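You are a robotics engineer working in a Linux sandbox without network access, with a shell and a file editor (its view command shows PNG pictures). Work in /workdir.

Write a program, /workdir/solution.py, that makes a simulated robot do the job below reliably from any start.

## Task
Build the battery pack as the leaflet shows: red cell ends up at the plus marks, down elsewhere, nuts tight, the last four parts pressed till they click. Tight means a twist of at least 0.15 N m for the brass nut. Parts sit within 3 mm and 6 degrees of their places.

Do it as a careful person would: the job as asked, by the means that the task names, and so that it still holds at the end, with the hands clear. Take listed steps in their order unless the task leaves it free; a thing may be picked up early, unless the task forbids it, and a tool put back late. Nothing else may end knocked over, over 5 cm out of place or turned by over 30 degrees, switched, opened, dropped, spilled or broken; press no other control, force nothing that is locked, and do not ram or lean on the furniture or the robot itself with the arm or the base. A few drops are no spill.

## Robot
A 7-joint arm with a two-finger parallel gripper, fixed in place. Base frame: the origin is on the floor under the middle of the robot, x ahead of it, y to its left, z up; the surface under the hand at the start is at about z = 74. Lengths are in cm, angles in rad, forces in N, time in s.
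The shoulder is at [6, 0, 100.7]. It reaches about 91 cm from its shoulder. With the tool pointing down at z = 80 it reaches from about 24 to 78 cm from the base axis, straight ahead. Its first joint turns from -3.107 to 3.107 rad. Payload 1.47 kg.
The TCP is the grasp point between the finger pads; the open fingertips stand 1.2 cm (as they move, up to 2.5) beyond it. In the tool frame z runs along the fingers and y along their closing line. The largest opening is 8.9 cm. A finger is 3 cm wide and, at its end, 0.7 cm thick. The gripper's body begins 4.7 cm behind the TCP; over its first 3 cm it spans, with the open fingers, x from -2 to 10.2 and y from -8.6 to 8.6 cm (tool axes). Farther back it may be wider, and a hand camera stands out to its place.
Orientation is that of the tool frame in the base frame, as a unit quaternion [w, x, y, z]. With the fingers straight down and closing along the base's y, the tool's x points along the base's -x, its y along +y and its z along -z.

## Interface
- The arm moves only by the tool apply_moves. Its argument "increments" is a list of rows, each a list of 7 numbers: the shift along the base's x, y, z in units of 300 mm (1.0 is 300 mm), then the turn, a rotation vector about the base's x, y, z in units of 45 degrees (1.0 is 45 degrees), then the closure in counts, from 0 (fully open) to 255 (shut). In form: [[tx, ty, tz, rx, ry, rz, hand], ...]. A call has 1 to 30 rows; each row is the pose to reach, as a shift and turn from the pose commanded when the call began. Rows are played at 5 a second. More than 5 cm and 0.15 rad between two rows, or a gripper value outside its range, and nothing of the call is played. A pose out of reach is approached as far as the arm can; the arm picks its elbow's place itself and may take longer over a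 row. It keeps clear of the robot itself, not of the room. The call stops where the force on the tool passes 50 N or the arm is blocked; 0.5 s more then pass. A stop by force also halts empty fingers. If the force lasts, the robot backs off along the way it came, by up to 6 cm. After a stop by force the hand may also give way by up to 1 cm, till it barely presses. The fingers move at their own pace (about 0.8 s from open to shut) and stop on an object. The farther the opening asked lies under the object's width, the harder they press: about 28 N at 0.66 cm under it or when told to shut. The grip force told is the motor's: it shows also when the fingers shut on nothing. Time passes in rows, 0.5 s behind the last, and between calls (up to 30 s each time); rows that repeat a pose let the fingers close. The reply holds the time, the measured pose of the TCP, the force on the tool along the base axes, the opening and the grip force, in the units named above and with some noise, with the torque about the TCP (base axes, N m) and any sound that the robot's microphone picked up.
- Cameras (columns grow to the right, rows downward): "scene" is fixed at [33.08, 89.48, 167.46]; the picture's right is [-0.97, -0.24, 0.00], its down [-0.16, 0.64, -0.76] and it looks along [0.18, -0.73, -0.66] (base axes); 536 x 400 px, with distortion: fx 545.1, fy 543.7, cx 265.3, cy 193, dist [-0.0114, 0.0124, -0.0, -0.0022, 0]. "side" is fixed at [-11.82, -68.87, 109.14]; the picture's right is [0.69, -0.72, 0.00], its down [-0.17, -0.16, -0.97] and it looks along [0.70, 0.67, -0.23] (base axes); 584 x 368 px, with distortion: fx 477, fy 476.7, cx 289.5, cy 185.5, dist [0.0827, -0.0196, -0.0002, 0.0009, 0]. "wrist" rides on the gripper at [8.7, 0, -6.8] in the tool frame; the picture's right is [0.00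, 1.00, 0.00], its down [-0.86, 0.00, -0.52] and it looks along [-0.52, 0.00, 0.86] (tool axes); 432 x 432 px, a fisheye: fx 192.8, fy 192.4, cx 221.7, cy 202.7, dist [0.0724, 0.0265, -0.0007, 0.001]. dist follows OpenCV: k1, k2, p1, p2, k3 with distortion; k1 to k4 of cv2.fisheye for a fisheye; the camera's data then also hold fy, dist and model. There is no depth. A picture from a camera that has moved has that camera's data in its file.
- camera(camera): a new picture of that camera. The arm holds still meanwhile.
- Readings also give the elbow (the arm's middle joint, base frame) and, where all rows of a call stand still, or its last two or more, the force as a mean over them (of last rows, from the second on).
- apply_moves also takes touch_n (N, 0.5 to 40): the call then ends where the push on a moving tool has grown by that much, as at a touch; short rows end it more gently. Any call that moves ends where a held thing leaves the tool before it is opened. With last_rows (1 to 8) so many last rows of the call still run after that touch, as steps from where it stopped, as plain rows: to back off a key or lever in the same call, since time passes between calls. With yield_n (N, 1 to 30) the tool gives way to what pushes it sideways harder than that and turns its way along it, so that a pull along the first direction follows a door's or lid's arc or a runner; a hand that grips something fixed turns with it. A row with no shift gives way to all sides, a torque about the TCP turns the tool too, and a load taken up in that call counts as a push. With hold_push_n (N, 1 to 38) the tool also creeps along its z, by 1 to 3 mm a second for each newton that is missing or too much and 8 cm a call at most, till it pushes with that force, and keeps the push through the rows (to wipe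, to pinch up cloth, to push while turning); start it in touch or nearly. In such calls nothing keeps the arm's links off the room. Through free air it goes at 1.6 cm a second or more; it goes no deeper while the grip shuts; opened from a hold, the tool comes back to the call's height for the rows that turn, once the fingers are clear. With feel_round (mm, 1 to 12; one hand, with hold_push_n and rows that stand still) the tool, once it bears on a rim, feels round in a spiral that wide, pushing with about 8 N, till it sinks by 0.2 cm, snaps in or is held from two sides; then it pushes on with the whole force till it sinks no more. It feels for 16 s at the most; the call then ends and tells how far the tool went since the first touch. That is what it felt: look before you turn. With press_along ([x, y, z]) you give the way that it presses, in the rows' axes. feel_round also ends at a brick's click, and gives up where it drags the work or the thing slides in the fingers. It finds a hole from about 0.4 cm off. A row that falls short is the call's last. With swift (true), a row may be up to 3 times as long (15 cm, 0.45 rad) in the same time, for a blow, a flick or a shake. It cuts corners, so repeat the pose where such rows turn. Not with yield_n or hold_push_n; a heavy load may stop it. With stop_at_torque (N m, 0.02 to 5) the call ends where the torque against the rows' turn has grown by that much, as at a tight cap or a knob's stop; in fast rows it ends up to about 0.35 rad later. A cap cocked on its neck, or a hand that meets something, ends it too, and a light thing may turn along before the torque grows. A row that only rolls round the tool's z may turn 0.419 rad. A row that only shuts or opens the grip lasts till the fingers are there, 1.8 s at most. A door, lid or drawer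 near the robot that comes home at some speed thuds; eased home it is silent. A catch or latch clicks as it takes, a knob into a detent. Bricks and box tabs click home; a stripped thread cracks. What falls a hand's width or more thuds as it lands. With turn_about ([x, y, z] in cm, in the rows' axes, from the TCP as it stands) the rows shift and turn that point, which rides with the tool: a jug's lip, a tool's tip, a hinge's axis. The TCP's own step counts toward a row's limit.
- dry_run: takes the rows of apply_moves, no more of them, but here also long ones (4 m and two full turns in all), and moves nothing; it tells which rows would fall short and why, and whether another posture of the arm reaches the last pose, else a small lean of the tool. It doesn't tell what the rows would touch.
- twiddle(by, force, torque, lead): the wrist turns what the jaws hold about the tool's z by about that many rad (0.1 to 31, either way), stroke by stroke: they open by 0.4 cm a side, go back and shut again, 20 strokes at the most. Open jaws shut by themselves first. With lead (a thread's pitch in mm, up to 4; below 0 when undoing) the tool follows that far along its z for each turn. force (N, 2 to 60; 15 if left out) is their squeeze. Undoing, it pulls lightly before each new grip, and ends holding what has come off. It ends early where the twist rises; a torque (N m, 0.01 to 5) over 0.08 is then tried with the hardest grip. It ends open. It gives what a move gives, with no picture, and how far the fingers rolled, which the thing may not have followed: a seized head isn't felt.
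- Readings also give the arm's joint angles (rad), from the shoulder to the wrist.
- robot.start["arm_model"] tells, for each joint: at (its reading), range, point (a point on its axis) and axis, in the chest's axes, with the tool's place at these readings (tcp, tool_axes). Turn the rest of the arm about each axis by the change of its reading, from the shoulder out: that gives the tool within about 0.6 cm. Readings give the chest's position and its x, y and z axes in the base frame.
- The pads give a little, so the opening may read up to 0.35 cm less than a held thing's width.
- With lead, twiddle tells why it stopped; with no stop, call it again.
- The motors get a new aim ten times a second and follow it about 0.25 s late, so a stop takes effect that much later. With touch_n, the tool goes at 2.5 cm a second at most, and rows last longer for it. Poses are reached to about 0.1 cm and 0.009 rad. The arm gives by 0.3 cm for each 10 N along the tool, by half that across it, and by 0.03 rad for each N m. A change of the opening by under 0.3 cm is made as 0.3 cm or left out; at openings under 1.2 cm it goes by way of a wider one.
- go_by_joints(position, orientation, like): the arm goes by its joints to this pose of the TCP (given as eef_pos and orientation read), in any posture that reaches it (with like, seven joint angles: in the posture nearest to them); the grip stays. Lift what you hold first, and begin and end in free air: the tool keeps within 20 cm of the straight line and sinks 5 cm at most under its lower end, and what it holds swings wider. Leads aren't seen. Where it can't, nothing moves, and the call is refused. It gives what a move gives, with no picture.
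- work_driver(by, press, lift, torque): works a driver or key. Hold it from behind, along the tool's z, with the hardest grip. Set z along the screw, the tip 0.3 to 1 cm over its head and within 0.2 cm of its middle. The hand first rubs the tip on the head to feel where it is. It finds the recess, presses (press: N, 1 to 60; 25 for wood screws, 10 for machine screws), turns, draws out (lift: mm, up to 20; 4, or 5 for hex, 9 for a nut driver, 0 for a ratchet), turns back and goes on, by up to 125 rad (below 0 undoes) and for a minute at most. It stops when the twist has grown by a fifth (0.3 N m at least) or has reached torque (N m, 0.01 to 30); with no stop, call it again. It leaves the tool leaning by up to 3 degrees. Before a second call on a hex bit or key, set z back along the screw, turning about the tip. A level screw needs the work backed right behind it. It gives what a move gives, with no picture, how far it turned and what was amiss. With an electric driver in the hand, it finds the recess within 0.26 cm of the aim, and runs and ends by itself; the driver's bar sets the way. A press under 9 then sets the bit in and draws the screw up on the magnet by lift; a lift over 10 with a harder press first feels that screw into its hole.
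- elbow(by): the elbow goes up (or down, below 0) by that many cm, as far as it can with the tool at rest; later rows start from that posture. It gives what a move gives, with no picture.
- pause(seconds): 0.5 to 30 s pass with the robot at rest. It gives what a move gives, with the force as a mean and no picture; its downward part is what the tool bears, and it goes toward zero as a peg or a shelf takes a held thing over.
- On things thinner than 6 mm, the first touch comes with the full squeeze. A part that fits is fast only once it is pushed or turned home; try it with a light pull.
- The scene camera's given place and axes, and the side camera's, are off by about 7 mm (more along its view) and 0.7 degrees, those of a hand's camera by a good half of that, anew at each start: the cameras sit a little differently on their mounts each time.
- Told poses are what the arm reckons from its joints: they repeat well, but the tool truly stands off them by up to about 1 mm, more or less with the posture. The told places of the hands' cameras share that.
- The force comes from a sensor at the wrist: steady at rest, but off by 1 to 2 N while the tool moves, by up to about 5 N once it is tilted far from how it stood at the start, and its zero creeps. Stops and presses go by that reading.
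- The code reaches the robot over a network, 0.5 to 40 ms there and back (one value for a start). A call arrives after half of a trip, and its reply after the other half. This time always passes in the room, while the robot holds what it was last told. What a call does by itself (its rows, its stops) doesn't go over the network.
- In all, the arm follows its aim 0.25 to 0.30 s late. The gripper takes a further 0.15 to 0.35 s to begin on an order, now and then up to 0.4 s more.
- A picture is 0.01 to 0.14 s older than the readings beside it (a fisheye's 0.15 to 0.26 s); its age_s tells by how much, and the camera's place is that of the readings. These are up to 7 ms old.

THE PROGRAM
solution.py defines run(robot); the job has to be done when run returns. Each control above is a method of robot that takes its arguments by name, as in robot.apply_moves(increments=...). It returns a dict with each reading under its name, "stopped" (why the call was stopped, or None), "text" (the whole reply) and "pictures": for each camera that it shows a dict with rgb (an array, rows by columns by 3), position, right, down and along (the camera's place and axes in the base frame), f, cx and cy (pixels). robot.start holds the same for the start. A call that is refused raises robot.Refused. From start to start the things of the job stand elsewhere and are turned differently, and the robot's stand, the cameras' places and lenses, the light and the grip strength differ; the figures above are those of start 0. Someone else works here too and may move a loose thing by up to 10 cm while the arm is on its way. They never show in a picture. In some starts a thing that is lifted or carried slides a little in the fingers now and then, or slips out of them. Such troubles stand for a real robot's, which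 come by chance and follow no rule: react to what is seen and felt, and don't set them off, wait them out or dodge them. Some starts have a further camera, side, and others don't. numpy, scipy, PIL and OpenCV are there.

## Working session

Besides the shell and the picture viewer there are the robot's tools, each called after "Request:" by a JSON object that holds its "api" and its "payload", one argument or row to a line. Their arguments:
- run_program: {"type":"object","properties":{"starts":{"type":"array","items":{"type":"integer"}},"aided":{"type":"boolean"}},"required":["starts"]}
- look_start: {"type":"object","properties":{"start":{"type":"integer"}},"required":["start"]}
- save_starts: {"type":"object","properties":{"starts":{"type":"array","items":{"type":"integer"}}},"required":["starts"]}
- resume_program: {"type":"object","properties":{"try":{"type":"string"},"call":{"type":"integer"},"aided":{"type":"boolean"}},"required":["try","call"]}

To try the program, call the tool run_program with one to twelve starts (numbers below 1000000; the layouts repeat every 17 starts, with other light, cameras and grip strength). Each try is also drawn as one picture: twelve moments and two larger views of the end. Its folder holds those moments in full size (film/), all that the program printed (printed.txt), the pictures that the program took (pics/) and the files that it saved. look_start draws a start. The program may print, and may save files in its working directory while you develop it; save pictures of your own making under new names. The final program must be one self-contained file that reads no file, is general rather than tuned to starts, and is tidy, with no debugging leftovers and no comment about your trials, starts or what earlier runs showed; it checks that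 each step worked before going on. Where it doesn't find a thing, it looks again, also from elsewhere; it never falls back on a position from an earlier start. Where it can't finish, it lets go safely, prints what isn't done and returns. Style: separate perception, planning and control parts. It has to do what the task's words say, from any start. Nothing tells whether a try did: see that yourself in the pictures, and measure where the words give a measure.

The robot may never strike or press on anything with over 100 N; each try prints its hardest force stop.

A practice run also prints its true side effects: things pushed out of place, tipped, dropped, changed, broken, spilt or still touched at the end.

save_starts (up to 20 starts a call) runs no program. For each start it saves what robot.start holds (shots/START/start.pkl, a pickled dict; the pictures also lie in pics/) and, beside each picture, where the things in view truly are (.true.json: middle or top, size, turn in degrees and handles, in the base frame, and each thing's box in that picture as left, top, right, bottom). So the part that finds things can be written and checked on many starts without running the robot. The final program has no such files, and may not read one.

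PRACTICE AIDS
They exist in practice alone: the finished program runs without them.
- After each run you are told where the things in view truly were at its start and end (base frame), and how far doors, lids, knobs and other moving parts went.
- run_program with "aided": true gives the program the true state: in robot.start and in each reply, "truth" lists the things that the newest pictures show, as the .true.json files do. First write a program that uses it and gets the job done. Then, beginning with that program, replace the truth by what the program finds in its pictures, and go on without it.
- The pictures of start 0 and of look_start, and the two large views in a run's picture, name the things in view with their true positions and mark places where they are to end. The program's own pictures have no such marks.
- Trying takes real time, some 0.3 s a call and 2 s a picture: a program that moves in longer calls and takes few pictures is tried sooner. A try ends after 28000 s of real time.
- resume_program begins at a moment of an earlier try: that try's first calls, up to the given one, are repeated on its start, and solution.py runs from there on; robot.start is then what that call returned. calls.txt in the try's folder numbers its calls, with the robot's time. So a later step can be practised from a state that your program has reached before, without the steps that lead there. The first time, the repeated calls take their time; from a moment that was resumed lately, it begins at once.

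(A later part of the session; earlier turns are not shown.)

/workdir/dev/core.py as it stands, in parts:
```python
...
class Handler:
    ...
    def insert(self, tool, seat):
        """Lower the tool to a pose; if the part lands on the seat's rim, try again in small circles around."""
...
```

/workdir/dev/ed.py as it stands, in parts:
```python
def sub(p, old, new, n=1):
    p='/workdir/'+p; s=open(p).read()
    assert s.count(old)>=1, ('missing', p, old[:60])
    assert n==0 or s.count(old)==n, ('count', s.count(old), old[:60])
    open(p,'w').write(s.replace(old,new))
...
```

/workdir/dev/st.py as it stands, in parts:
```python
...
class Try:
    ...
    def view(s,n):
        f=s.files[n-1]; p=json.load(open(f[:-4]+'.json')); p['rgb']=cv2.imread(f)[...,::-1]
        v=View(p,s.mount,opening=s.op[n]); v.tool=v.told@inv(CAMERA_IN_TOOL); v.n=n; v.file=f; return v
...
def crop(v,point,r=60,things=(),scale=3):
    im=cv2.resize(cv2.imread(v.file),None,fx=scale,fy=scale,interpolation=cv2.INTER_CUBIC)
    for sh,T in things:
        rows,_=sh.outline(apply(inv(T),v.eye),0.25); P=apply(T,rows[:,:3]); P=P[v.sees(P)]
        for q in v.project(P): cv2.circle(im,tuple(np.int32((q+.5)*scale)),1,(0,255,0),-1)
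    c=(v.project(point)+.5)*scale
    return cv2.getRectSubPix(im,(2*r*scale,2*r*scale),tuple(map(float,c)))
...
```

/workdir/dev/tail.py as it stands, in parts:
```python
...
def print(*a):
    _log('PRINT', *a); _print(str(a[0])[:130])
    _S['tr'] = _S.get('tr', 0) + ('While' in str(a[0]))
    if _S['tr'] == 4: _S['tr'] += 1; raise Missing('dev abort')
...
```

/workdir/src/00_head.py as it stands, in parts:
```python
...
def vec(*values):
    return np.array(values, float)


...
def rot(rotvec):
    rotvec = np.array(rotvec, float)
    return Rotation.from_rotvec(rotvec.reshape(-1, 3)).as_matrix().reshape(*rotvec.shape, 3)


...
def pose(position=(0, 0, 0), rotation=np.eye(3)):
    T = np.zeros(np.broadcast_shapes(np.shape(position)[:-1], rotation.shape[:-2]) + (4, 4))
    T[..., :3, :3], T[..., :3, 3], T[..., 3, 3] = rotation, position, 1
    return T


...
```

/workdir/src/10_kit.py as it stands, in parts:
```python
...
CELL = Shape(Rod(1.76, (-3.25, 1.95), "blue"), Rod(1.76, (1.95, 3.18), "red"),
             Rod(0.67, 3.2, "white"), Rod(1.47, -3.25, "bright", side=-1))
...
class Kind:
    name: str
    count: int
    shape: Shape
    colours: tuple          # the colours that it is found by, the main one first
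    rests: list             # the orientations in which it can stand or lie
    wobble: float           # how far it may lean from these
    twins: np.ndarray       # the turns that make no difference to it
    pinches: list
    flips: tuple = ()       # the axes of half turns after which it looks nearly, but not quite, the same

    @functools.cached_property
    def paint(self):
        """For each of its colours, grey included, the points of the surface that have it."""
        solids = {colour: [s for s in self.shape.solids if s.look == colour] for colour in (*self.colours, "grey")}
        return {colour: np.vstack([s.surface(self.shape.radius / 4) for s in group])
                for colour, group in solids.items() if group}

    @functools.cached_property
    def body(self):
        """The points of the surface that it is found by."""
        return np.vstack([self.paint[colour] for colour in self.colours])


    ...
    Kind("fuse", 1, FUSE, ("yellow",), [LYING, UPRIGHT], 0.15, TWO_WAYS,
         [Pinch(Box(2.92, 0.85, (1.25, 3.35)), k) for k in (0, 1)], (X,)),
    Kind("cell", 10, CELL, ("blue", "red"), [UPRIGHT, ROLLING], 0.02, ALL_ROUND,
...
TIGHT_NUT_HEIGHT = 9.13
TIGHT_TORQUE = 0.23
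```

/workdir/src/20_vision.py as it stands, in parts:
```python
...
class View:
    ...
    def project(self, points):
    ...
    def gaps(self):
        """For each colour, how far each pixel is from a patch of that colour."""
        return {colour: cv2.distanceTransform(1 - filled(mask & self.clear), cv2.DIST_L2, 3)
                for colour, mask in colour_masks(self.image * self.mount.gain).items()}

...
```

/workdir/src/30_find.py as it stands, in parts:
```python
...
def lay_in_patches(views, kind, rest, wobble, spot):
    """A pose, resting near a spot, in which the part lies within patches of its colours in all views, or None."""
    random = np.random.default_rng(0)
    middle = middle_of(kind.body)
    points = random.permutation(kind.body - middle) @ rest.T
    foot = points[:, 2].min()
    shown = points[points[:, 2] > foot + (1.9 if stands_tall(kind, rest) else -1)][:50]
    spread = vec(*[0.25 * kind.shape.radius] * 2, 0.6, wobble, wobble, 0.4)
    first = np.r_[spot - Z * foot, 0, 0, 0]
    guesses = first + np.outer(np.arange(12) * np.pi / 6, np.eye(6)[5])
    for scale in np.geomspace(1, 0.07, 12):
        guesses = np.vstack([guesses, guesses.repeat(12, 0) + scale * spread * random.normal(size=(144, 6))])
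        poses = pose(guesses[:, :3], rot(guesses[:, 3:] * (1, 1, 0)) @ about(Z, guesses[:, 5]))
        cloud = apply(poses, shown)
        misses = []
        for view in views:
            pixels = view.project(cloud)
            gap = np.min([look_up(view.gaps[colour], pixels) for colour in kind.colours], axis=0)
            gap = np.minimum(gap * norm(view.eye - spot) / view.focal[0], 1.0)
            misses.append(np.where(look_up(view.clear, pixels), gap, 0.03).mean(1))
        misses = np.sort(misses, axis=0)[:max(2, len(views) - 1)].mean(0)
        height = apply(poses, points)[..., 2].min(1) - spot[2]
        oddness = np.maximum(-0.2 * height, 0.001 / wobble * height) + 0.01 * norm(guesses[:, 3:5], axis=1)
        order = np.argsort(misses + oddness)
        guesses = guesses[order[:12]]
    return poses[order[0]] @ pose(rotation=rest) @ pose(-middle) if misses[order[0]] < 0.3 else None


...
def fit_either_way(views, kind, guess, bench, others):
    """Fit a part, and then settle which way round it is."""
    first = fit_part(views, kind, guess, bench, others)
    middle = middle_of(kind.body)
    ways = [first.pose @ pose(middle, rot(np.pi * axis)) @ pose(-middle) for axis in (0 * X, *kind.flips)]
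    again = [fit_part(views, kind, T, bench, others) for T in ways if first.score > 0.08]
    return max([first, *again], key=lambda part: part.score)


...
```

```bash
cd /workdir && cat src/60_hand.py src/70_job.py; cat dev/tail.py dev/mk.sh
```

```text
# ======================================================================================================
# Control: looking around
# ======================================================================================================


class Lookout:
    """Takes the hand camera where it is needed, and keeps the scene up to date."""

    def __init__(self, arm, reach):
        self.arm, self.reach = arm, reach
        self.scene = self.planner = None

    def travel(self, goal, load=None):
        """Go over everything to above a pose; `load` holds the points of what is carried, in the tool's frame."""
        fingers = finger_points(round(min(self.arm.opening, FULL_OPENING - GRIP_GAP), 1))
        points = fingers if load is None else np.vstack([fingers, load])
        self.arm.follow(self.planner.route(self.arm.tool, self.arm.joints[6], goal, points), 4.0)

    def look_from(self, tools):
        """Pictures from poses high over the bench."""
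        views = []
        for tool in tools:
            rise = moved(self.arm.tool, Z * max(0, tool[2, 3] - self.arm.tool[2, 3]))
            self.arm.follow(self.reach.way(rise, self.arm.joints[6], tool), 4.0)
            views.append(self.arm.look())
        return views

    def sweep(self, holder):
        """Pictures of the whole bench around the holder."""
        bearing, height = self.reach.bearing(holder[:3, 3]), holder[2, 3] + 30
        return self.look_from(self.reach.tool(bearing + aside, radius, height, lean=lean)
                              for radius, lean, span in ((43, 0.12, -0.75), (56, 0.3, 0.7), (72, 0.35, -0.55))
                              for aside in np.linspace(span, -span, 5))

    def circle(self, holder):
        """Pictures of the holder from all round."""
        tools = []
        for spin, tilt, height in ((0, 0, 24), (2.3, 0.3, 18), (0.8, 0.3, 17), (-0.8, 0, 17), (-2.3, 0.3, 17)):
            rotation = downward(self.reach.bearing(holder[:3, 3]) + spin) @ rot(Y * tilt)
            sight, camera = rotation @ vec(-0.35, 0, 0.93), rotation @ CAMERA_IN_TOOL[:3, 3]
            tools.append(pose(apply(holder, Z * 3) + sight * (height - 3 + camera[2]) / sight[2] - camera, rotation))
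        return self.look_from(tools)

    def first_glimpses(self):
        """Yield the pictures of the fixed cameras, and then pictures from all round the robot."""
        for name, picture in self.arm.robot.start["pictures"].items():
            if name != "wrist":
                yield View(picture, Mount())
        ahead = self.reach.bearing(self.arm.tool[:3, 3])
        for aside in (0, 0.6, -0.6, -1.2, 1.2):
            yield from self.look_from([self.reach.tool(ahead + aside, 50, NOMINAL_BENCH + 36, lean=0.3)])

    def find_holder(self):
        """Find the holder, calibrate the hand camera on it, and take stock of the bench."""
        for glimpse in self.first_glimpses():
            balance_colours(glimpse)
            guess = spot_holder(glimpse)
            if guess is None:
                continue
            views = self.sweep(guess)
            close = self.circle(guess)
            balance_colours(close[0])
            for view in close:
                holder = spot_holder(view, guess[:2, 3], 20)
                holder = calibrate(close + views, guess if holder is None else holder)
                if rate_shape(close, HOLDER, holder).score > 0.65:
                    self.scene = Scene(holder)
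                    self.planner = Planner(self.scene, self.reach)
                    return self.scene.survey(close + views)
        raise Trouble("the holder was not found")

    def look_for(self, kind):
        """Take stock of the bench anew, and then look closely at whatever resembles a missing part."""
        scene = self.scene
        self.travel(self.reach.tool(self.reach.bearing(self.arm.tool[:3, 3]), 50, scene.bench + 25))
        scene.survey(self.sweep(scene.holder))
        spots = [hint.middle for hint in scene.hints if hint.kind is kind][:6] + [scene.holder[:3, 3]]
        for index, spot in enumerate(spots):
            if scene.lacks(kind) and all(norm((spot - earlier)[:2]) > 4 for earlier in spots[:index]):
                self.inspect(spot)

    def inspect(self, point, doubted=None, around=6):
        """Look at a point from close by and all round; a `doubted` part is searched for afresh."""
        views = []
        for tool in self.planner.outlooks(point, vec(-2, 0, 2) * np.copysign(1, self.arm.joints[6])):
            self.travel(tool)
            views.append(self.arm.look())
        if norm(point[:2] - self.scene.holder[:2, 3]) < 8:
            self.scene.follow_holder(views)
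        if doubted is not None:
            self.scene.reconsider(views, doubted)
        self.scene.update(views, point, around, 15)


# ======================================================================================================
# Control: handling parts
# ======================================================================================================


class Handler:
    """Carries, inserts, presses and screws."""

    def __init__(self, lookout):
        self.lookout, self.arm, self.scene = lookout, lookout.arm, lookout.scene

    def transfer(self, part, plan):
        """Carry out a plan, and look at what came of it."""
        try:
            held = self.pick(part, plan)
            self.scene.parts.remove(part)
            try:
                self.place(part, held, plan.goal, plan.seat)
            except Trouble:
                if self.holds(plan.width):
                    self.place(part, held, part.pose, None)
                raise
        finally:
            self.let_go()
        self.lookout.inspect(part.middle)

    def holds(self, width):
        return self.arm.closure == 255 and abs(self.arm.opening - width) < 0.3

    def pick(self, part, plan):
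        """Grip a part. Returns its pose in the tool's frame."""
        arm = self.arm
        arm.set_opening(plan.width + GRIP_GAP)
        standoff = moved(plan.pick, 2.5 * way_out(plan.pick))
        self.lookout.travel(standoff)
        if not arm.feel_to(standoff, 0.5):
            now = glance(arm.look(), part, self.scene.things(part))
            if now.count > 15 and (now.score < 0.3 or apart(now.pose, part.pose)[0] > 0.5):
                raise Trouble(f"the {part.kind.name} has moved")
            if arm.feel_to(plan.pick, 0.25):
                arm.follow([moved(arm.tool, 0.06 * Z)])
        if apart(arm.tool, plan.pick)[0] > 0.35:
            self.scene.raster.heap(self.scene.bumps, apply(arm.tool, finger_points(plan.width)[:TIP_POINTS]))
            raise Trouble(f"the fingers met something beside the {part.kind.name}")
        held = inv(arm.tool) @ part.pose
        held[1, 3] = (inv(plan.pick) @ part.pose)[1, 3]
        arm.set_opening(0)
        if not self.holds(plan.width):
            raise Trouble(f"the fingers did not close on the {part.kind.name}")
        return held

    def place(self, part, held, goal, seat):
        """Bring the held part to the goal, allowing for how it has slid in the fingers."""
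        arm, width = self.arm, self.arm.opening
        above = moved(goal, Z * (1.5 + (seat.mouth - seat.release if seat else 1)))
        self.lookout.travel(above @ inv(held), apply(held, part.kind.shape.points))
        arm.feel_to(above @ inv(held), 0.5)
        held = fit_in_hand(arm.look(), part.kind, held)
        if not self.holds(width):
            raise Trouble(f"the {part.kind.name} has slipped out of the fingers")
        if seat:
            self.insert(goal @ inv(held), seat)
        else:
            arm.settle(above @ inv(held))
            arm.feel_to(moved(goal, -Z * 0.15) @ inv(held), 0.15)
        part.pose = moved(arm.tool @ held, -Z * (seat.drop if seat else 0))
        self.scene.parts.append(part)

    def insert(self, tool, seat):
        """Lower the tool to a pose; if the part lands on the seat's rim, try again in small circles around."""
        arm, height = self.arm, seat.mouth - seat.release
        rings = [about(Z, np.arange(n) * 2 * np.pi / n) @ X * radius for n, radius in ((1, 0), (6, 0.17), (10, 0.34))]
        for offset in np.vstack(rings):
            above = moved(tool, offset + Z * (height + 0.4))
            if not arm.feel_to(above, 0.3):
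                arm.settle(above)
            if arm.feel_to(moved(tool, offset - Z * 0.1), 0.1 if height < 3 else 0.2) and seat.push:
                arm.press(arm.tool, seat.push)
            if arm.tool[2, 3] < tool[2, 3] + 0.27:
                return
            height = height if seat.push else arm.tool[2, 3] - tool[2, 3]
            arm.follow([moved(arm.tool, Z * (tool[2, 3] + height + 0.4 - arm.tool[2, 3]))])
        raise Trouble("the part does not go in")

    def let_go(self):
        if self.arm.closure == 255:
            self.arm.set_opening(self.arm.opening + GRIP_GAP)
        self.arm.follow([moved(self.arm.tool, 2.5 * way_out(self.arm.tool))], 1.0)

    def reach_down(self, point, opening):
        """Bring the fingertips to just over a point of the pack; returns the tool's pose with them at that point."""
        self.arm.set_opening(opening)
        tool = pose(point + Z * finger_reach(opening), downward(heading(self.scene.holder[:3, 1])))
        self.lookout.travel(tool)
        if self.arm.feel_to(moved(tool, Z * 1.3), 0.5):
            raise Trouble("something is in the way over the pack")
        self.arm.settle(moved(tool, Z * 1.3))
        return tool

    def press(self, point):
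        """Press a point with the shut fingers; returns whether something clicked."""
        clicks = self.arm.clicks
        tool = self.reach_down(point, 0)
        if self.arm.feel_to(moved(tool, -Z * 0.8), 0.15):
            self.arm.press(tool)
        self.arm.follow([moved(tool, Z * 2.5)], 1.0)
        return self.arm.clicks > clicks

    def screw(self, nut, angle, torque):
        """Turn a nut down for one spell, by `angle` at most; returns how far it went and whether it met the torque."""
        tool = self.reach_down(nut.middle - Z * 0.35, 3.3)
        if self.arm.feel_to(tool, 0.25) and self.arm.tool[2, 3] > tool[2, 3] + 0.3:
            raise Trouble("the fingers do not get down beside the nut")
        reply = self.arm.twiddle(angle, torque)
        self.let_go()
        return reply["fingers rolled"], "torque asked for" in str(reply["stopped"])


# ======================================================================================================
# Control: the leaflet's steps
# ======================================================================================================


class Builder:
    """Works through the leaflet and checks each step before the next."""

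    ATTEMPTS = 9

    def __init__(self, lookout):
        self.lookout, self.scene, self.planner = lookout, lookout.scene, lookout.planner
        self.handler = Handler(lookout)
        self.nuts = []

    def steps(self):
        steps = [(f"placing {seat.name}", functools.partial(self.seat, seat)) for seat in (*CELL_SEATS, PLATE_SEAT)]
        steps += [(f"screwing on {seat.name}", functools.partial(self.screw_on, seat)) for seat in NUT_SEATS]
        steps += [("tightening the nuts", self.tighten)]
        return steps + [(f"clicking in {seat.name}", functools.partial(self.click_in, seat)) for seat in CLICK_SEATS]

    def seat(self, seat):
        """Bring a part into its seat, and return it once it is seen there."""
        for _ in range(self.ATTEMPTS):
            part = self.scene.part_in(seat)
            if part is not None:
                part.seated = True
                return part
            try:
                part = self.fetch(seat)
                self.advance(part, seat)
            except Trouble as trouble:
                print(f"While placing {seat.name}: {trouble}")
                if part is not None:
                    part.failures += 1
                self.lookout.inspect(vec(*self.lookout.arm.tool[:2, 3], self.scene.bench), around=12)
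        raise Trouble(f"{seat.name} could not be placed")

    def fetch(self, seat):
        """The loose part that suits a seat best, freshly looked at. A fallen cell goes first, as it is in the way."""
        def awkwardness(part):
            uprightness = part.pose[:3, 2] @ seat.pose[:3, 2] if seat.kind.name == "cell" else 0
            distance = norm(part.middle - self.scene.holder[:3, 3])
            return distance + 100 * part.failures + 50 * (uprightness > 0.7) + 400 * (uprightness < -0.7)

        look_around = functools.partial(self.lookout.look_for, seat.kind)
        searches = [look_around, self.uncover, look_around]
        for _ in range(self.ATTEMPTS):
            part = min(self.scene.loose(seat.kind), key=awkwardness, default=None)
            if (part is None or awkwardness(part) > 300) and self.scene.lacks(seat.kind) and searches:
                searches.pop()()
            elif part is not None:
                self.lookout.inspect(part.middle, part)
                if part in self.scene.parts:
                    return part
        raise Missing(f"no {seat.kind.name} was found")

    def uncover(self):
        """Lay aside the parts that are propped up on something, which may be a missing part."""
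        for part in self.scene.loose():
            if part.kind.name in ("plate", "board") and part.points[:, 2].max() > self.scene.bench + 2.1:
                self.lookout.inspect(part.middle, part)
                if part in self.scene.parts:
                    self.lay_aside(part)

    def lay_aside(self, part):
        plan, spot = next(self.planner.to_bench(part, about(X, np.pi * (part.pose[2, 2] < -0.7))), None), part.middle
        if plan is None:
            raise Trouble(f"the {part.kind.name} cannot be gripped")
        self.handler.transfer(part, plan)
        self.lookout.inspect(spot)

    def advance(self, part, seat):
        """Take the part to its seat, or to a spot from which that is easier, or clear the way to it."""
        blockers = self.scene.covers(part)
        if not blockers:
            plan = self.planner.next_step(part, seat)
            if plan:
                return self.handler.transfer(part, plan)
            blockers = sorted((p for p in self.scene.loose() if p is not part and p.distance(part) < 5),
                              key=part.distance)
        if not blockers:
            raise Trouble(f"the {part.kind.name} cannot be gripped")
        self.lookout.inspect(blockers[0].middle, blockers[0])
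        if blockers[0] in self.scene.parts:
            self.lay_aside(blockers[0])

    def turn_nut(self, nut, angle, torque):
        """Turn a nut by the angle or till it meets the torque; returns how far it went and whether it met it."""
        total = 0.0
        for _ in range(self.ATTEMPTS):
            rolled, met = self.handler.screw(nut, angle - total, torque)
            total += rolled
            nut.pose[2, 3] = max(nut.pose[2, 3] - THREAD_PITCH * rolled / (2 * np.pi),
                                 self.scene.bench + TIGHT_NUT_HEIGHT)
            if met or total > angle - 1.5:
                break
        return total, met

    def screw_on(self, seat):
        """Run a nut down to just over the plate; tightened alone, it would lever the plate off."""
        for _ in range(4):
            nut = self.seat(seat)
            gap = nut.middle[2] - self.scene.bench - TIGHT_NUT_HEIGHT
            if gap < 0.3:
                return self.nuts.append(nut)
            self.turn_nut(nut, 2 * np.pi * min(gap - 0.1, 0.5) / THREAD_PITCH, 0.05)
            nut.seated = False
            self.lookout.inspect(nut.middle)
        raise Trouble(f"{seat.name} does not take the thread")

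    def tighten(self):
        """Snug both nuts, then tighten them in turn till both have met the torque in two rounds running."""
        for nut in self.nuts[::-1]:
            self.turn_nut(nut, 25, 0.05)
        met = []
        for _ in range(4):
            met += [self.turn_nut(nut, 12, TIGHT_TORQUE)[1] for nut in self.nuts]
            if met[-4:] == [True] * 4:
                return
        raise Trouble("the nuts do not get tight")

    def click_in(self, seat):
        for _ in range(3):
            part = self.seat(seat)
            clicked = self.handler.press(apply(part.pose, seat.button))
            part.seated = False
            self.lookout.inspect(part.middle)
            if clicked and self.scene.part_in(seat):
                return self.seat(seat)
        raise Trouble(f"{seat.name} does not click")


def run(robot):
    arm = Arm(robot)
    lookout = Lookout(arm, Reach(robot.start))
    steps = [("the whole job", None)]
    try:
        lookout.find_holder()
        steps = Builder(lookout).steps()
        while steps:
            steps[0][1]()
            steps.pop(0)
        print("The battery pack is built.")
    except (Trouble, Missing) as trouble:
        print(f"Stopped: {trouble}. Not done: {', '.join(name for name, _ in steps)}.")
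    arm.withdraw()


# ---------------- development logging ----------------
import time as _time, pickle as _pickle, traceback as _tb
np.set_printoptions(precision=2, suppress=True, linewidth=200)
_NM = dict(case='pack case', plate='contact plate', board='circuit board', cap='terminal guard', fuse='blade fuse', cell='battery cell', nut='brass nut')
_S = dict(t=0, n=0, truth=[], ev=[], views=[], t0=_time.time())
_print = print
def _log(*a):
    with open('log.txt', 'a') as f: _print('%4.0f #%d' % (_S['t'], _S['n']), *a, file=f)
def print(*a):
    _log('PRINT', *a); _print(str(a[0])[:130])
    _S['tr'] = _S.get('tr', 0) + ('While' in str(a[0]))
    if _S['tr'] == 4: _S['tr'] += 1; raise Missing('dev abort')
def _cmp(kind, T):
    m = apply(T, kind.shape.middle); c = [t for t in _S['truth'] or [] if t['name'] == _NM[kind.name]]
    s = '%s %s t%.0f' % (kind.name, m, np.degrees(angle_between(T[:3, 2], Z)))
    if not c: return s
    t = min(c, key=lambda t: norm(vec(*t['centre']) - m))
    return s + ' err%s dt%.0f' % (m - t['centre'], np.degrees(angle_between(T[:3, 2], Z)) - t['tilt'])
def _wrap(cls, name, after=None, before=None):
    f = getattr(cls, name)
    def g(self, *a, **k):
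        if before: before(self, *a, **k)
        r = f(self, *a, **k)
        if after: after(self, r, *a, **k)
        return r
    setattr(cls, name, g)
def _note(self, r, reading):
    _S['t'] = reading['time_s']
    if reading.get('heard') or (reading.get('stopped') and 'asked' not in reading['stopped']):
        _log('  EVENT', reading.get('heard'), str(reading.get('stopped'))[:110], self.tool[:3, 3], self.force, self.opening)
_wrap(Arm, 'note', _note)
def _look(self, v):
    _S['n'] += 1; v.n = _S['n']; _S['views'].append((v.n, v.opening))
_wrap(Arm, 'look', _look)
def _state(sc): return [(p.kind.name, p.pose.copy(), p.score, p.seated) for p in sc.parts]
def _dump(tag, sc, views, extra=None):
    _S['ev'].append((tag, [v.n for v in views], sc.holder, _state(sc), extra))
    _pickle.dump(dict(ev=_S['ev'], views=_S['views'], offset=views[0].mount.offset, gain=views[0].mount.gain,
                      maps=[np.float16(m) for m in (sc.leaflet, sc.clutter, sc.bare)], frame=sc.raster.frame), open('state.pkl', 'wb'))
def _pre(self, views, centre, near, far):
    _S['before'] = list(self.parts); _dump('update', self, views, (centre, near, far))
def _upd(self, r, views, centre, near, far):
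    _dump('after', self, views, _S['truth'])
    for p in _S['before']:
        if p not in self.parts: _log('  LOST', _cmp(p.kind, p.pose))
    if far > 30: return _log('survey', ' '.join('%s%.0f' % (p.kind.name[:4], 100 * p.score) for p in self.parts), 'holder', self.holder[:3, 3], 'real %.0f' % (_time.time() - _S['t0']))
    for p in self.loose():
        if p not in _S['before'] or norm(p.middle[:2] - centre[:2]) < 1.2: _log('  seen' if p in _S['before'] else '  NEW', _cmp(p.kind, p.pose), 's%.2f' % p.score)
_wrap(Scene, 'update', _upd, _pre)
def _tr(self, part, plan, depth=None):
    g = inv(part.pose) @ plan.pick
    _log('transfer' if plan.seat else 'STAGE', part.kind.name, 'c%.1f w%.1f tilt %.0f/%.0f' % (plan.cost, plan.width, np.degrees(angle_between(plan.pick[:3, 2], -Z)), np.degrees(angle_between((plan.goal @ g)[:3, 2], -Z))), 'to', plan.goal[:3, 3], 'real %.0f' % (_time.time() - _S['t0']))
_wrap(Handler, 'transfer', None, _tr)
_fih = fit_in_hand
def fit_in_hand(view, kind, held):
    f = _fih(view, kind, held); _S['ev'].append(('hand', [view.n], kind.name, held, _S['truth']))
    if f is not held: _log('  hand d%s' % difference(f, held), _cmp(kind, view.tool @ f).split('] ', 1)[1], 'w', view.opening)
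    return f
def _ins0(self, *a): _S['feels'] = 0
def _feel(self, r, *a): _S['feels'] = _S.get('feels', 0) + 1
_wrap(Arm, 'feel_to', _feel)
_wrap(Handler, 'insert', lambda self, r, tool, depth: _log('  in probes %d' % (_S['feels'] // 2), difference(self.arm.tool, tool)[:3], self.arm.force), _ins0)
def _scr(self, r, nut, a, t):
    if _S['truth']: self.arm.look()
    _log('  screw %.1f %.2f' % (a, t), r, [(x['yaw'], x['centre'][2]) for x in _S['truth'] or [] if x['name'] == 'brass nut' and norm(vec(*x['centre']) - nut.middle) < 2])
_wrap(Handler, 'screw', _scr)
_wrap(Handler, 'press', lambda self, r, p: _log('  press', r))
_run = run
def run(robot):
    cam = robot.camera
    def camera(**k):
        r = cam(**k); _S['truth'] = r.get('truth'); return r
    class R:
        def __getattr__(self, n): return camera if n == 'camera' else getattr(robot, n)
    try: _run(R())
    except Exception: _log(_tb.format_exc()); raise
    _log('END real %.0f' % (_time.time() - _S['t0']))
#!/bin/sh
# core.py = all of src; solution.py = core + dev logging tail (pass "final" for none)
cd /workdir; cat src/*.py > dev/core.py
if [ "$1" = final ]; then cp dev/core.py solution.py; else cat dev/core.py dev/tail.py > solution.py; fi
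```

```bash
cd /workdir && cat dev/st.py dev/trace.py dev/t_survey.py dev/t_plan.py dev/par.sh dev/lg.sh dev/ed.py; ls runs; ls runs/029_start1
```

```text
"""Load a try's state.pkl and pictures."""
import sys,glob,json,pickle,os,time; sys.path.insert(0,'/workdir/dev')
from core import *
np.set_printoptions(precision=2, suppress=True, linewidth=200)
NM = dict(case='pack case', plate='contact plate', board='circuit board', cap='terminal guard', fuse='blade fuse', cell='battery cell', nut='brass nut')
class Try:
    def __init__(s,name):
        s.dir='/workdir/runs/'+name; s.S=pickle.load(open(s.dir+'/state.pkl','rb')); s.ev=s.S['ev']
        s.mount=Mount(); s.mount.offset=s.S['offset']; s.mount.gain=s.S['gain']
        s.files=sorted([f for f in glob.glob(s.dir+'/pics/*_wrist.png') if not f.endswith('/000_wrist.png')],key=lambda f:int(f.split('/')[-1].split('_')[0]))
        s.op=dict(s.S['views'])
        s.calls=[int(l.split()[0]) for l in open(s.dir+'/calls.txt') if 'camera' in l] if os.path.exists(s.dir+'/calls.txt') else []
    def view(s,n):
        f=s.files[n-1]; p=json.load(open(f[:-4]+'.json')); p['rgb']=cv2.imread(f)[...,::-1]
        v=View(p,s.mount,opening=s.op[n]); v.tool=v.told@inv(CAMERA_IN_TOOL); v.n=n; v.file=f; return v
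    def scene(s,n,tag='update'):
        """scene at the last event of that tag whose last picture is <= n, and its views"""
        e=[e for e in s.ev if e[0]==tag and max(e[1])<=n][-1]
        sc=Scene(s.S['frame']); sc.holder=e[2]; sc.leaflet,sc.clutter,sc.bare=[np.float32(m) for m in s.S['maps']]
        sc.parts=[Part(KINDS[k],P,c,seated=se) for k,P,c,se in e[3]]
        return sc,[s.view(i) for i in e[1]],e[4]
def crop(v,point,r=60,things=(),scale=3):
    im=cv2.resize(cv2.imread(v.file),None,fx=scale,fy=scale,interpolation=cv2.INTER_CUBIC)
    for sh,T in things:
        rows,_=sh.outline(apply(inv(T),v.eye),0.25); P=apply(T,rows[:,:3]); P=P[v.sees(P)]
        for q in v.project(P): cv2.circle(im,tuple(np.int32((q+.5)*scale)),1,(0,255,0),-1)
    c=(v.project(point)+.5)*scale
    return cv2.getRectSubPix(im,(2*r*scale,2*r*scale),tuple(map(float,c)))
from mont import mont
def mapim(sc):
    h=sc.heights(); im=np.dstack([np.clip(sc.bare*120,0,255),np.clip(sc.clutter*80,0,255),np.clip((h>0)*70+h*7,0,255)]).astype(np.uint8); return im[::-1].copy()
def reach_of(n): return Reach(pickle.load(open(f'/workdir/shots/{n%17}/start.pkl','rb')))
Part.__repr__=lambda p:'%s%s t%.0f s%.2f'%(p.kind.name,p.middle,np.degrees(angle_between(p.pose[:3,2],Z)),p.score)
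import sys; sys.path.insert(0,'/workdir/dev')
from t_survey import *
import core
def trace(name,k,at):
    t=Try(name); sc,V,x=t.scene(20); fp=core.fit_part; lp=core.lay_in_patches
    def f(views,kind,guess,bench,others=()):
        r=fp(views,kind,guess,bench,others)
        if norm(r.middle[:2]-at)<2.5: print('   ',Part(kind,guess),'->',r,r.evidence,'yaw %.0f'%np.degrees(heading(r.pose[:3,0])))
        return r
    def l(views,kind,rest,w,spot):
        r=lp(views,kind,rest,w,spot)
        if norm(spot[:2]-at)<2.5: print(' spot',spot,rest[2,2].round(),r is not None,[v.n for v in views])
        return r
    core.fit_part=f; core.lay_in_patches=l; sc.candidates(search,V,[KINDS[k]],x[0],42); core.fit_part=fp; core.lay_in_patches=lp
if __name__=='__main__':
  for name in ('029_start11','025_start5'):
    sc=Try(name).scene(20,'after')[0]
    for x in {tuple(x['centre']) for x in truth_of(int(name.split('start')[1])) if x['name']=='battery cell'}:
        if min(norm(p.middle-x)+(p.score<.5) for p in sc.parts)>.9: print(name,x); trace(name,'cell',vec(*x[:2]))
  trace('029_start1','fuse',vec(26.5,-36.5))
"""Redo the first survey of tries and compare with the truth of that layout."""
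import sys; sys.path.insert(0,'/workdir/dev')
from st import *
def truth_of(n):
    T=[]
    for f in glob.glob(f'/workdir/shots/{n%17}/pics/*.true.json'):
        j=json.load(open(f)); T+=j if isinstance(j,list) else [x for v in j.values() if isinstance(v,list) for x in v]
    return [t for t in T if isinstance(t,dict) and 'centre' in t]
if __name__=='__main__':
  for name in sys.argv[1:]:
    t=Try(name); sc,V,x=t.scene(20); t0=time.time(); sc.survey(V); T=truth_of(int(name.split('start')[1])); out=[]
    for p in sc.parts:
        c=[x for x in T if x['name']==NM[p.kind.name]]
        x=min(c,key=lambda x:norm(vec(*x['centre'])-p.middle),default=None)
        e=(norm(vec(*x['centre'])-p.middle),abs(np.degrees(angle_between(p.pose[:3,2],Z))-x['tilt'])) if x else (0,0)
        if p.score<.6 or e[0]>.4 or e[1]>6: out.append('%r e%.1f/%.0f'%(p,*e))
    print(name,'%.0fs'%(time.time()-t0),'lacks',[k for k in KINDS if sc.lacks(KINDS[k])],'; '.join(out),flush=True)
    t.S['maps']=[np.float16(m) for m in (sc.leaflet,sc.clutter,sc.bare)]; e=t.ev[1]; t.ev[1]=(e[0],e[1],e[2],[(p.kind.name,p.pose,p.score,False) for p in sc.parts],e[4]); pickle.dump(t.S,open(t.dir+'/state.pkl','wb'))
import sys; sys.path.insert(0,'/workdir/dev')
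from st import *
def scene_of(name):
    return Try(name).scene(20,'after')[0], reach_of(int(name.split('start')[1]))
def show(R,p,pl):
    if not pl: return 'NONE'
    g=inv(p.pose)@pl.pick; return 'c%.1f w%.1f t%.0f/%.0f'%(pl.cost,pl.width,np.degrees(angle_between(pl.pick[:3,2],-Z)),np.degrees(angle_between((pl.goal@g)[:3,2],-Z)))
if __name__=='__main__':
  for s in sys.argv[1:]:
    sc,R=scene_of(s); P=Planner(sc,R); out=[]; t0=time.time()
    for seat in CELL_SEATS+[PLATE_SEAT]+NUT_SEATS+CLICK_SEATS:
        c=[p for p in sc.loose(seat.kind) if seat.kind.name!='cell' or p.pose[2,2]*seat.pose[2,2]>0]
        if seat.base=='case' and sc.lacks(KINDS['case']): continue
        if not c: out.append(seat.kind.name+' MISSING'); continue
        p=min(c,key=lambda p:R.radius(p.middle)); o=seat.kind.name+' '
        for k in range(4):
            pl=P.next_step(p,seat)
            if not pl or pl.seat: break
            o+='stage '+show(R,p,pl)+' > '; p.pose=pl.goal
        if k or not pl or pl.cost>1.8: out.append(o+show(R,p,pl))
        p.pose=sc.goal(seat); p.seated=True
    print(s,'%.0fs'%(time.time()-t0),'; '.join(out))
#!/bin/sh
# par.sh script args... : two at a time
s=$1; shift; echo "$@" | tr ' ' '\n' | sed 's#runs/##' | OMP_NUM_THREADS=1 xargs -P2 -n1 python $s
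#!/bin/sh
# lg.sh try from-pattern [n] : log lines from the pattern on
awk -v p="$2" '$0~p{f=1} f' /workdir/runs/$1/log.txt | grep -v "in probes 1 " | sed 's/ real [0-9]*//; s/  */ /g; s/\[ /[/g' | cut -c1-150 | head -${3:-30}
def sub(p, old, new, n=1):
    p='/workdir/'+p; s=open(p).read()
    assert s.count(old)>=1, ('missing', p, old[:60])
    assert n==0 or s.count(old)==n, ('count', s.count(old), old[:60])
    open(p,'w').write(s.replace(old,new))
def between(p, a, b, new):
    """replace from the start of a up to (not including) b; b=None: to the end"""
    p='/workdir/'+p; s=open(p).read(); i=s.index(a); j=len(s) if b is None else s.index(b,i+1)
    open(p,'w').write(s[:i]+new+s[j:])
002_start0
003_start0
004_start16
004_start8
005_start16
006_start0
006_start1
006_start12
006_start4
006_start5
007_start16
008_start16
009_start16
010_start16
011_start16
012_start16
013_start16
014_start16
015_start16
016_start16
017_start16
018_start16
019_start16
020_start16
021_start16
022_start17
022_start2
022_start21
022_start3
022_start6
022_start7
022_start8
022_start9
023_start12
023_start16
023_start5
023_start7
024_start16
025_start12
025_start16
025_start5
025_start7
026_start7
027_start7
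028_start7
029_start1
029_start10
029_start11
029_start2
029_start3
029_start4
029_start8
029_start9
calls.txt
film
film.png
log.txt
pics
printed.txt
solution.py
state.pkl
```

```bash
cd /workdir && sh dev/mk.sh && OMP_NUM_THREADS=1 python dev/trace.py 2>&1 | tail -40
```

```text
029_start11 (55.0, 25.3, 77.2)
 spot [55.17 24.22 73.92] 1.0 True [5, 4, 6, 20, 7, 15]
    cell[55.2  25.27 77.18] t1 s1.00 -> cell[55.09 25.21 77.14] t0 s0.47 127 yaw 1
    cell[55.09 25.21 77.14] t0 s1.00 -> cell[55.09 25.21 77.14] t0 s0.47 127 yaw 1
    cell[55.09 25.21 77.12] t180 s1.00 -> cell[54.84 25.19 76.46] t180 s0.10 98 yaw 1
    cell[55.16 25.29 77.16] t1 s1.00 -> cell[55.1  25.22 77.15] t0 s0.43 100 yaw -1
    cell[55.1  25.22 77.15] t0 s1.00 -> cell[55.1  25.21 77.15] t0 s0.43 100 yaw -1
    cell[55.1  25.22 77.13] t180 s1.00 -> cell[54.65 25.24 77.15] t180 s0.17 83 yaw -1
 spot [54.77 25.42 73.92] 0.0 True [5, 4, 6, 18, 20, 7]
    cell[57.68 26.11 74.8 ] t90 s1.00 -> cell[57.01 25.89 74.8 ] t90 s0.12 159 yaw -163
 spot [55.17 27.02 73.92] 0.0 False [5, 6, 4, 7, 20, 15]
 spot [55.17 23.82 73.92] 0.0 False [5, 4, 18, 20, 6, 7]
029_start11 (69.9, 16.7, 77.8)
 spot [69.98 17.04 73.91] 1.0 False [17, 7, 19, 16, 4, 14]
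 spot [70.38 18.64 73.91] 1.0 False [7, 17, 16, 19, 4, 14]
 spot [70.38 18.24 73.91] 0.0 False [17, 7, 19, 16, 4, 14]
    cell[68.97 17.21 74.9 ] t91 s1.00 -> cell[69.08 17.05 74.8 ] t90 s0.06 177 yaw -136
025_start5 (56.7, 17.3, 77.8)
 spot [56.76 17.27 73.91] 1.0 False [18, 17, 4, 16, 7, 5]
 spot [56.36 18.87 73.91] 1.0 False [18, 17, 4, 16, 7, 5]
 spot [56.76 18.47 73.91] 0.0 False [18, 17, 4, 16, 7, 5]
025_start5 (56.7, 21.7, 77.8)
 spot [56.76 22.07 73.91] 1.0 False [18, 17, 4, 7, 5, 6]
 spot [56.36 23.67 73.91] 1.0 False [18, 17, 4, 5, 7, 6]
 spot [57.16 20.47 73.91] 1.0 False [18, 17, 4, 7, 16, 5]
 spot [56.76 20.87 73.91] 0.0 False [18, 17, 4, 7, 16, 5]
 spot [ 26.1  -36.6   74.04] 0.0 True [17, 20, 18, 19, 4, 3]
    fuse[ 26.17 -37.71  75.18] t87 s1.00 -> fuse[ 26.34 -37.69  75.04] t84 s0.37 173 yaw -146
    fuse[ 26.34 -37.69  75.04] t84 s1.00 -> fuse[ 26.36 -37.66  74.99] t83 s0.37 169 yaw -145
    fuse[ 25.75 -36.7   75.16] t96 s1.00 -> fuse[ 25.75 -36.67  75.13] t98 s0.37 163 yaw -144
 spot [ 25.3  -37.4   74.04] 1.0 True [17, 20, 18, 19, 4, 3]
    fuse[ 25.89 -37.    74.64] t4 s1.00 -> fuse[ 25.89 -36.81  74.37] t6 s0.18 138 yaw -55
    fuse[ 25.89 -36.81  74.37] t6 s1.00 -> fuse[ 25.89 -36.8   74.36] t8 s0.18 128 yaw -59
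    fuse[ 26.   -36.86  75.52] t174 s1.00 -> fuse[ 25.96 -36.96  75.69] t170 s0.45 174 yaw -57
```

```bash
cd /workdir && cat dev/mont.py && cat > /tmp/a.py <<'E'
import sys; sys.path.insert(0,'/workdir/dev')
from st import *
ims=[]
for name,ns,pt in (('029_start11',[17,7,19,16,4,14],(69.9,16.7,77.8)),('025_start5',[18,17,4,16,7,5],(56.7,17.3,77.8))):
    t=Try(name); print(t.mount.gain)
    a=[];b=[]
    for n in ns:
        v=t.view(n); a.append(crop(v,vec(*pt),r=40,scale=3))
        m=np.dstack([(v.gaps[c]==0)*255 for c in ('blue','green','red')]).astype(np.uint8)
        m[~v.clear]=90
        m=cv2.resize(m,None,fx=3,fy=3,interpolation=cv2.INTER_NEAREST); c=(v.project(vec(*pt))+.5)*3
        b.append(cv2.getRectSubPix(m,(240,240),tuple(map(float,c))))
    ims+=a+b
cv2.imwrite('/tmp/m.png',np.vstack([np.hstack(ims[i:i+6]) for i in range(0,24,6)]))
E
python /tmp/a.py
```

```text
import sys,cv2,numpy as np
def mont(ims,cols,scale=1.5,labels=None,out='/tmp/m.png'):
    o=[]
    for i,im in enumerate(ims):
        im=cv2.resize(im,None,fx=scale,fy=scale,interpolation=cv2.INTER_CUBIC)
        if o and im.shape!=o[0].shape: im=cv2.resize(im,o[0].shape[1::-1])
        if labels: cv2.putText(im,str(labels[i]),(5,18),0,0.6,(0,255,255),2)
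        o.append(im)
    while len(o)%cols: o.append(o[0]*0)
    cv2.imwrite(out,np.vstack([np.hstack(o[i:i+cols]) for i in range(0,len(o),cols)]))
if __name__=='__main__':
    cols=int(sys.argv[1]); sc=float(sys.argv[2]); fs=sys.argv[3:]
    mont([cv2.imread(f) for f in fs],cols,sc,[f.split('/')[-1][:-4] for f in fs])
[0.98 1.   1.07]
[1.02 1.   0.97]
```

View /tmp/m.png

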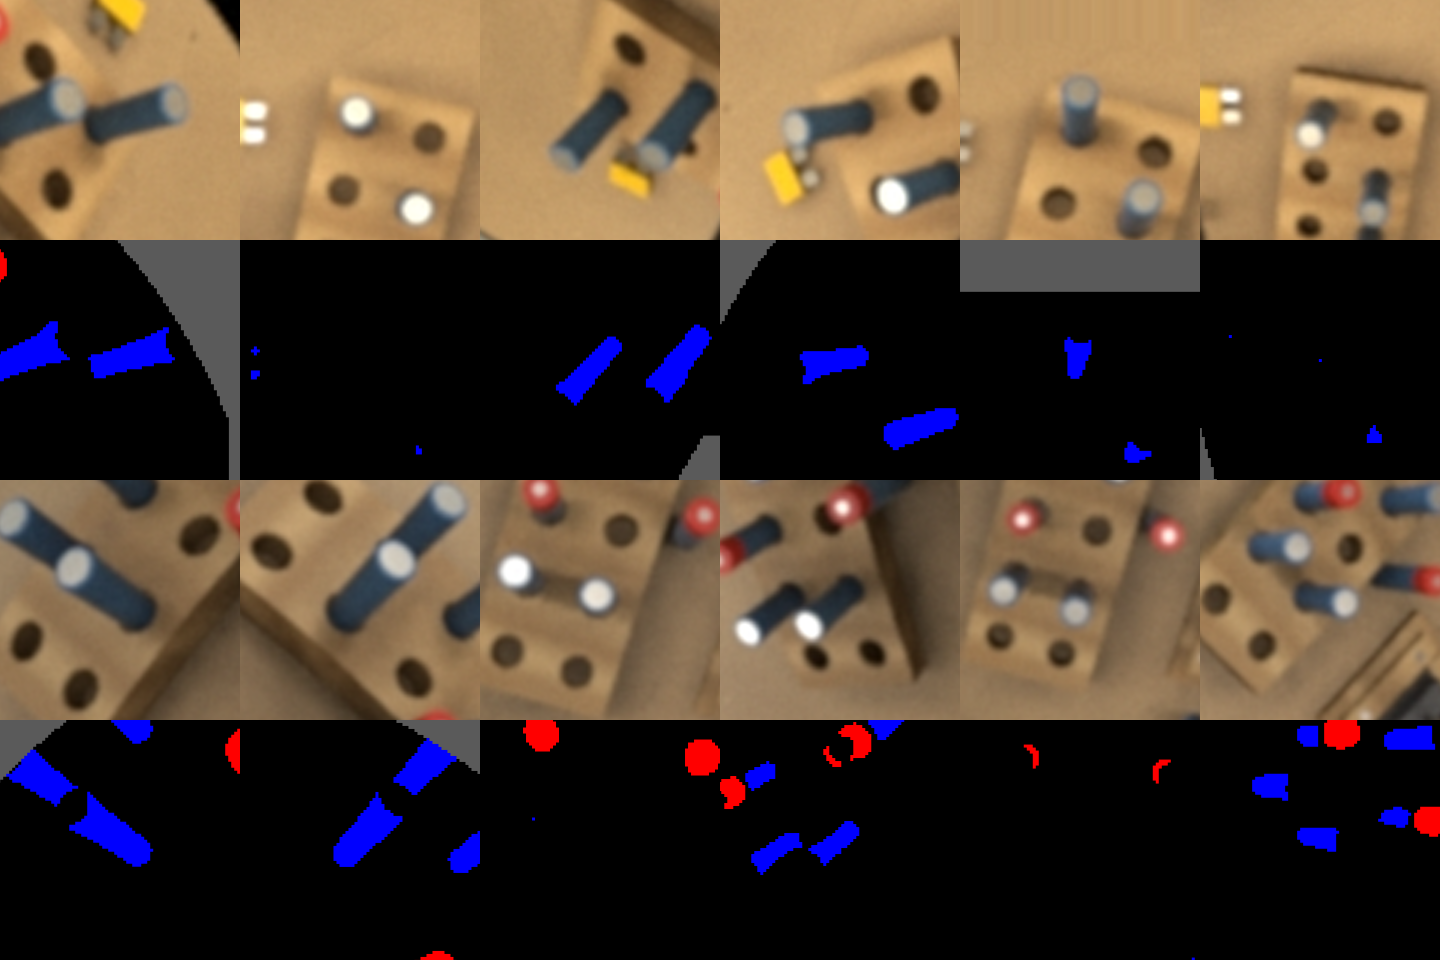

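```bash
cd /workdir && python - <<'E'
import sys; sys.path.insert(0,'dev')
from ed import *
sub('src/30_find.py',"[:max(2, len(views) - 1)]","[:max(2, len(views) - len(views) // 3)]")
sub('src/10_kit.py',"TIGHT_TORQUE = 0.23","TIGHT_TORQUE = 0.21")
E
sh dev/mk.sh; cat > /tmp/a.py <<'E'
import sys; sys.path.insert(0,'/workdir/dev')
from st import *
ims=[]
for name,ns,pt,th in (('029_start11',[5,4,6,20,7,15],(55.0, 25.3, 77.2),[(CELL,pose((55.09,25.21,77.14)))]),('029_start1',[17,20,18,19,4,3],(26.5,-36.5,74.4),[])):
    t=Try(name); print(t.mount.gain)
    a=[];b=[]
    for n in ns:
        v=t.view(n); a.append(crop(v,vec(*pt),r=30,scale=4,things=th))
        m=np.dstack([(v.gaps[c]==0)*255 for c in (('blue','green','red') if th else ('grey','yellow','red'))]).astype(np.uint8)
        m[~v.clear]=90
        m=cv2.resize(m,None,fx=4,fy=4,interpolation=cv2.INTER_NEAREST); c=(v.project(vec(*pt))+.5)*4
        b.append(cv2.getRectSubPix(m,(240,240),tuple(map(float,c))))
    ims+=a+b
cv2.imwrite('/tmp/m.png',np.vstack([np.hstack(ims[i:i+6]) for i in range(0,24,6)]))
E
python /tmp/a.py
```

```text
[0.98 1.   1.07]
[0.95 1.   1.06]
```

View /tmp/m.png

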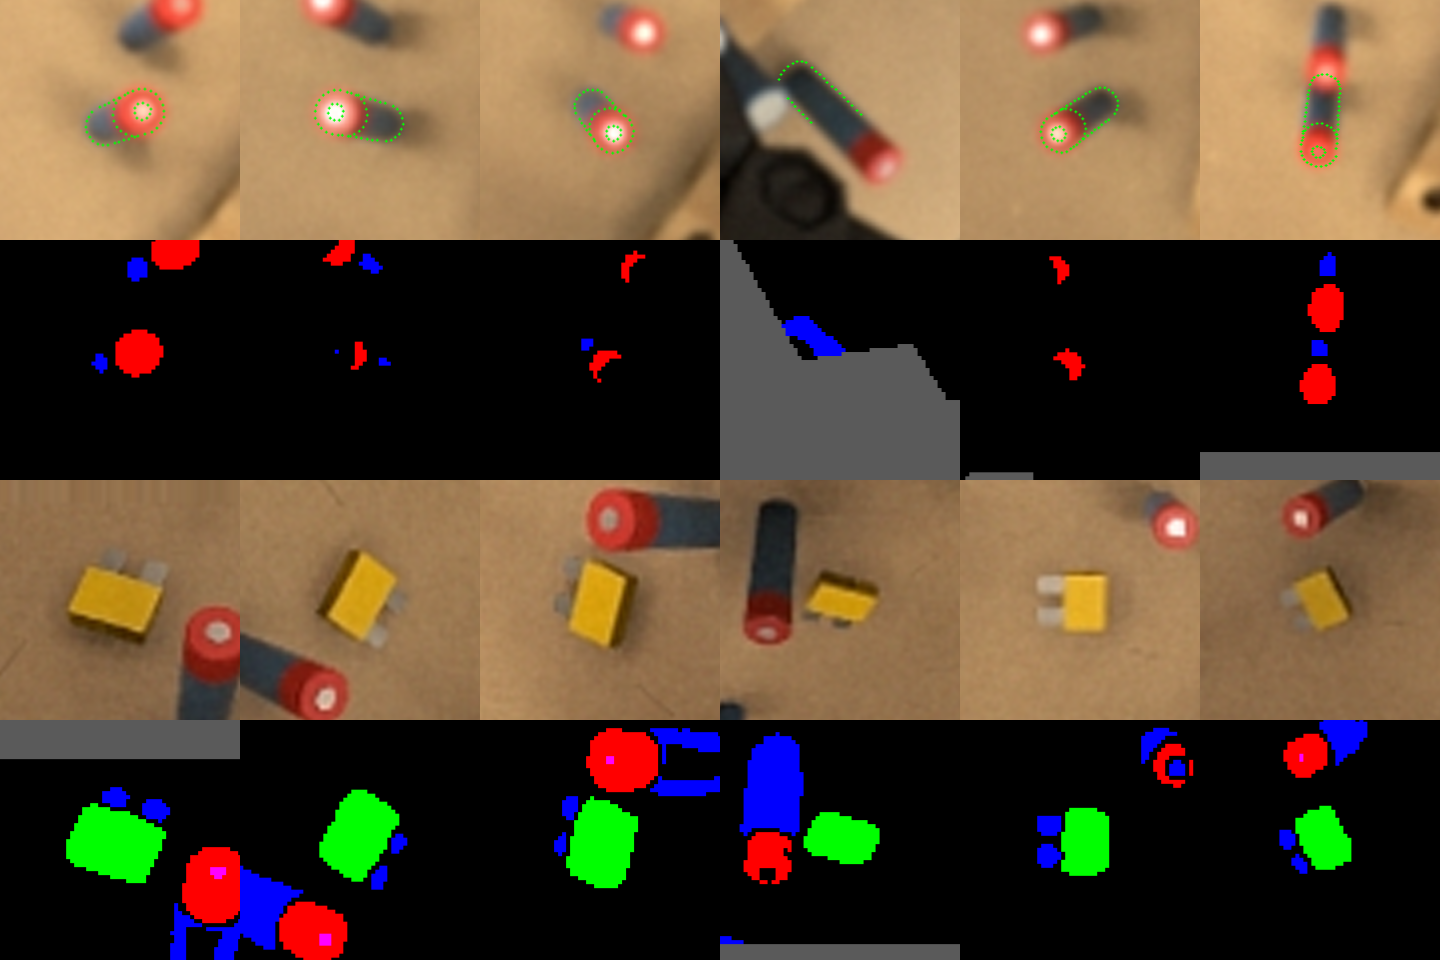

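```bash
cd /workdir && python - <<'E'
import sys; sys.path.insert(0,'dev')
from ed import *
sub('src/10_kit.py',"for k in (0, 1)], (X,)),","for k in (0, 1)], (X, Y / 2, -Y / 2)),")
sub('src/10_kit.py',"# the axes of half turns after which it looks nearly, but not quite, the same","# the turns, in units of pi, after which it looks nearly, but not quite, the same")
sub('src/30_find.py',"""    ways = [first.pose @ pose(middle, rot(np.pi * axis)) @ pose(-middle) for axis in (0 * X, *kind.flips)]""","""    ways = [first.pose @ pose(middle, rot(np.pi * flip)) @ pose(-middle) for flip in (0 * X, *kind.flips)]""")
E
sh dev/mk.sh; time sh dev/par.sh dev/t_survey.py runs/029* runs/025*
```

```text
029_start10 36s lacks [] nut[66.62 17.89 74.76] t9 s0.94 e0.2/9
029_start1 38s lacks [] 
029_start11 30s lacks [] cell[59.38 26.67 77.14] t0 s0.59 e0.1/0; cell[55.11 25.22 77.14] t0 s0.52 e0.1/0
029_start2 35s lacks [] 
029_start3 35s lacks ['cell'] 
029_start4 40s lacks ['nut'] board[71.5  18.29 78.47] t62 s0.44 e3.0/22
029_start8 35s lacks [] 
029_start9 35s lacks [] 
025_start12 35s lacks [] 
025_start16 34s lacks [] 
025_start5 32s lacks [] board[ 80.7  -30.71  74.56] t0 s0.82 e0.4/4
025_start7 31s lacks [] plate[ 59.91 -16.54  74.87] t0 s0.96 e0.3/7
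real	3m35.328s
user	6m50.309s
sys	0m4.039s
```

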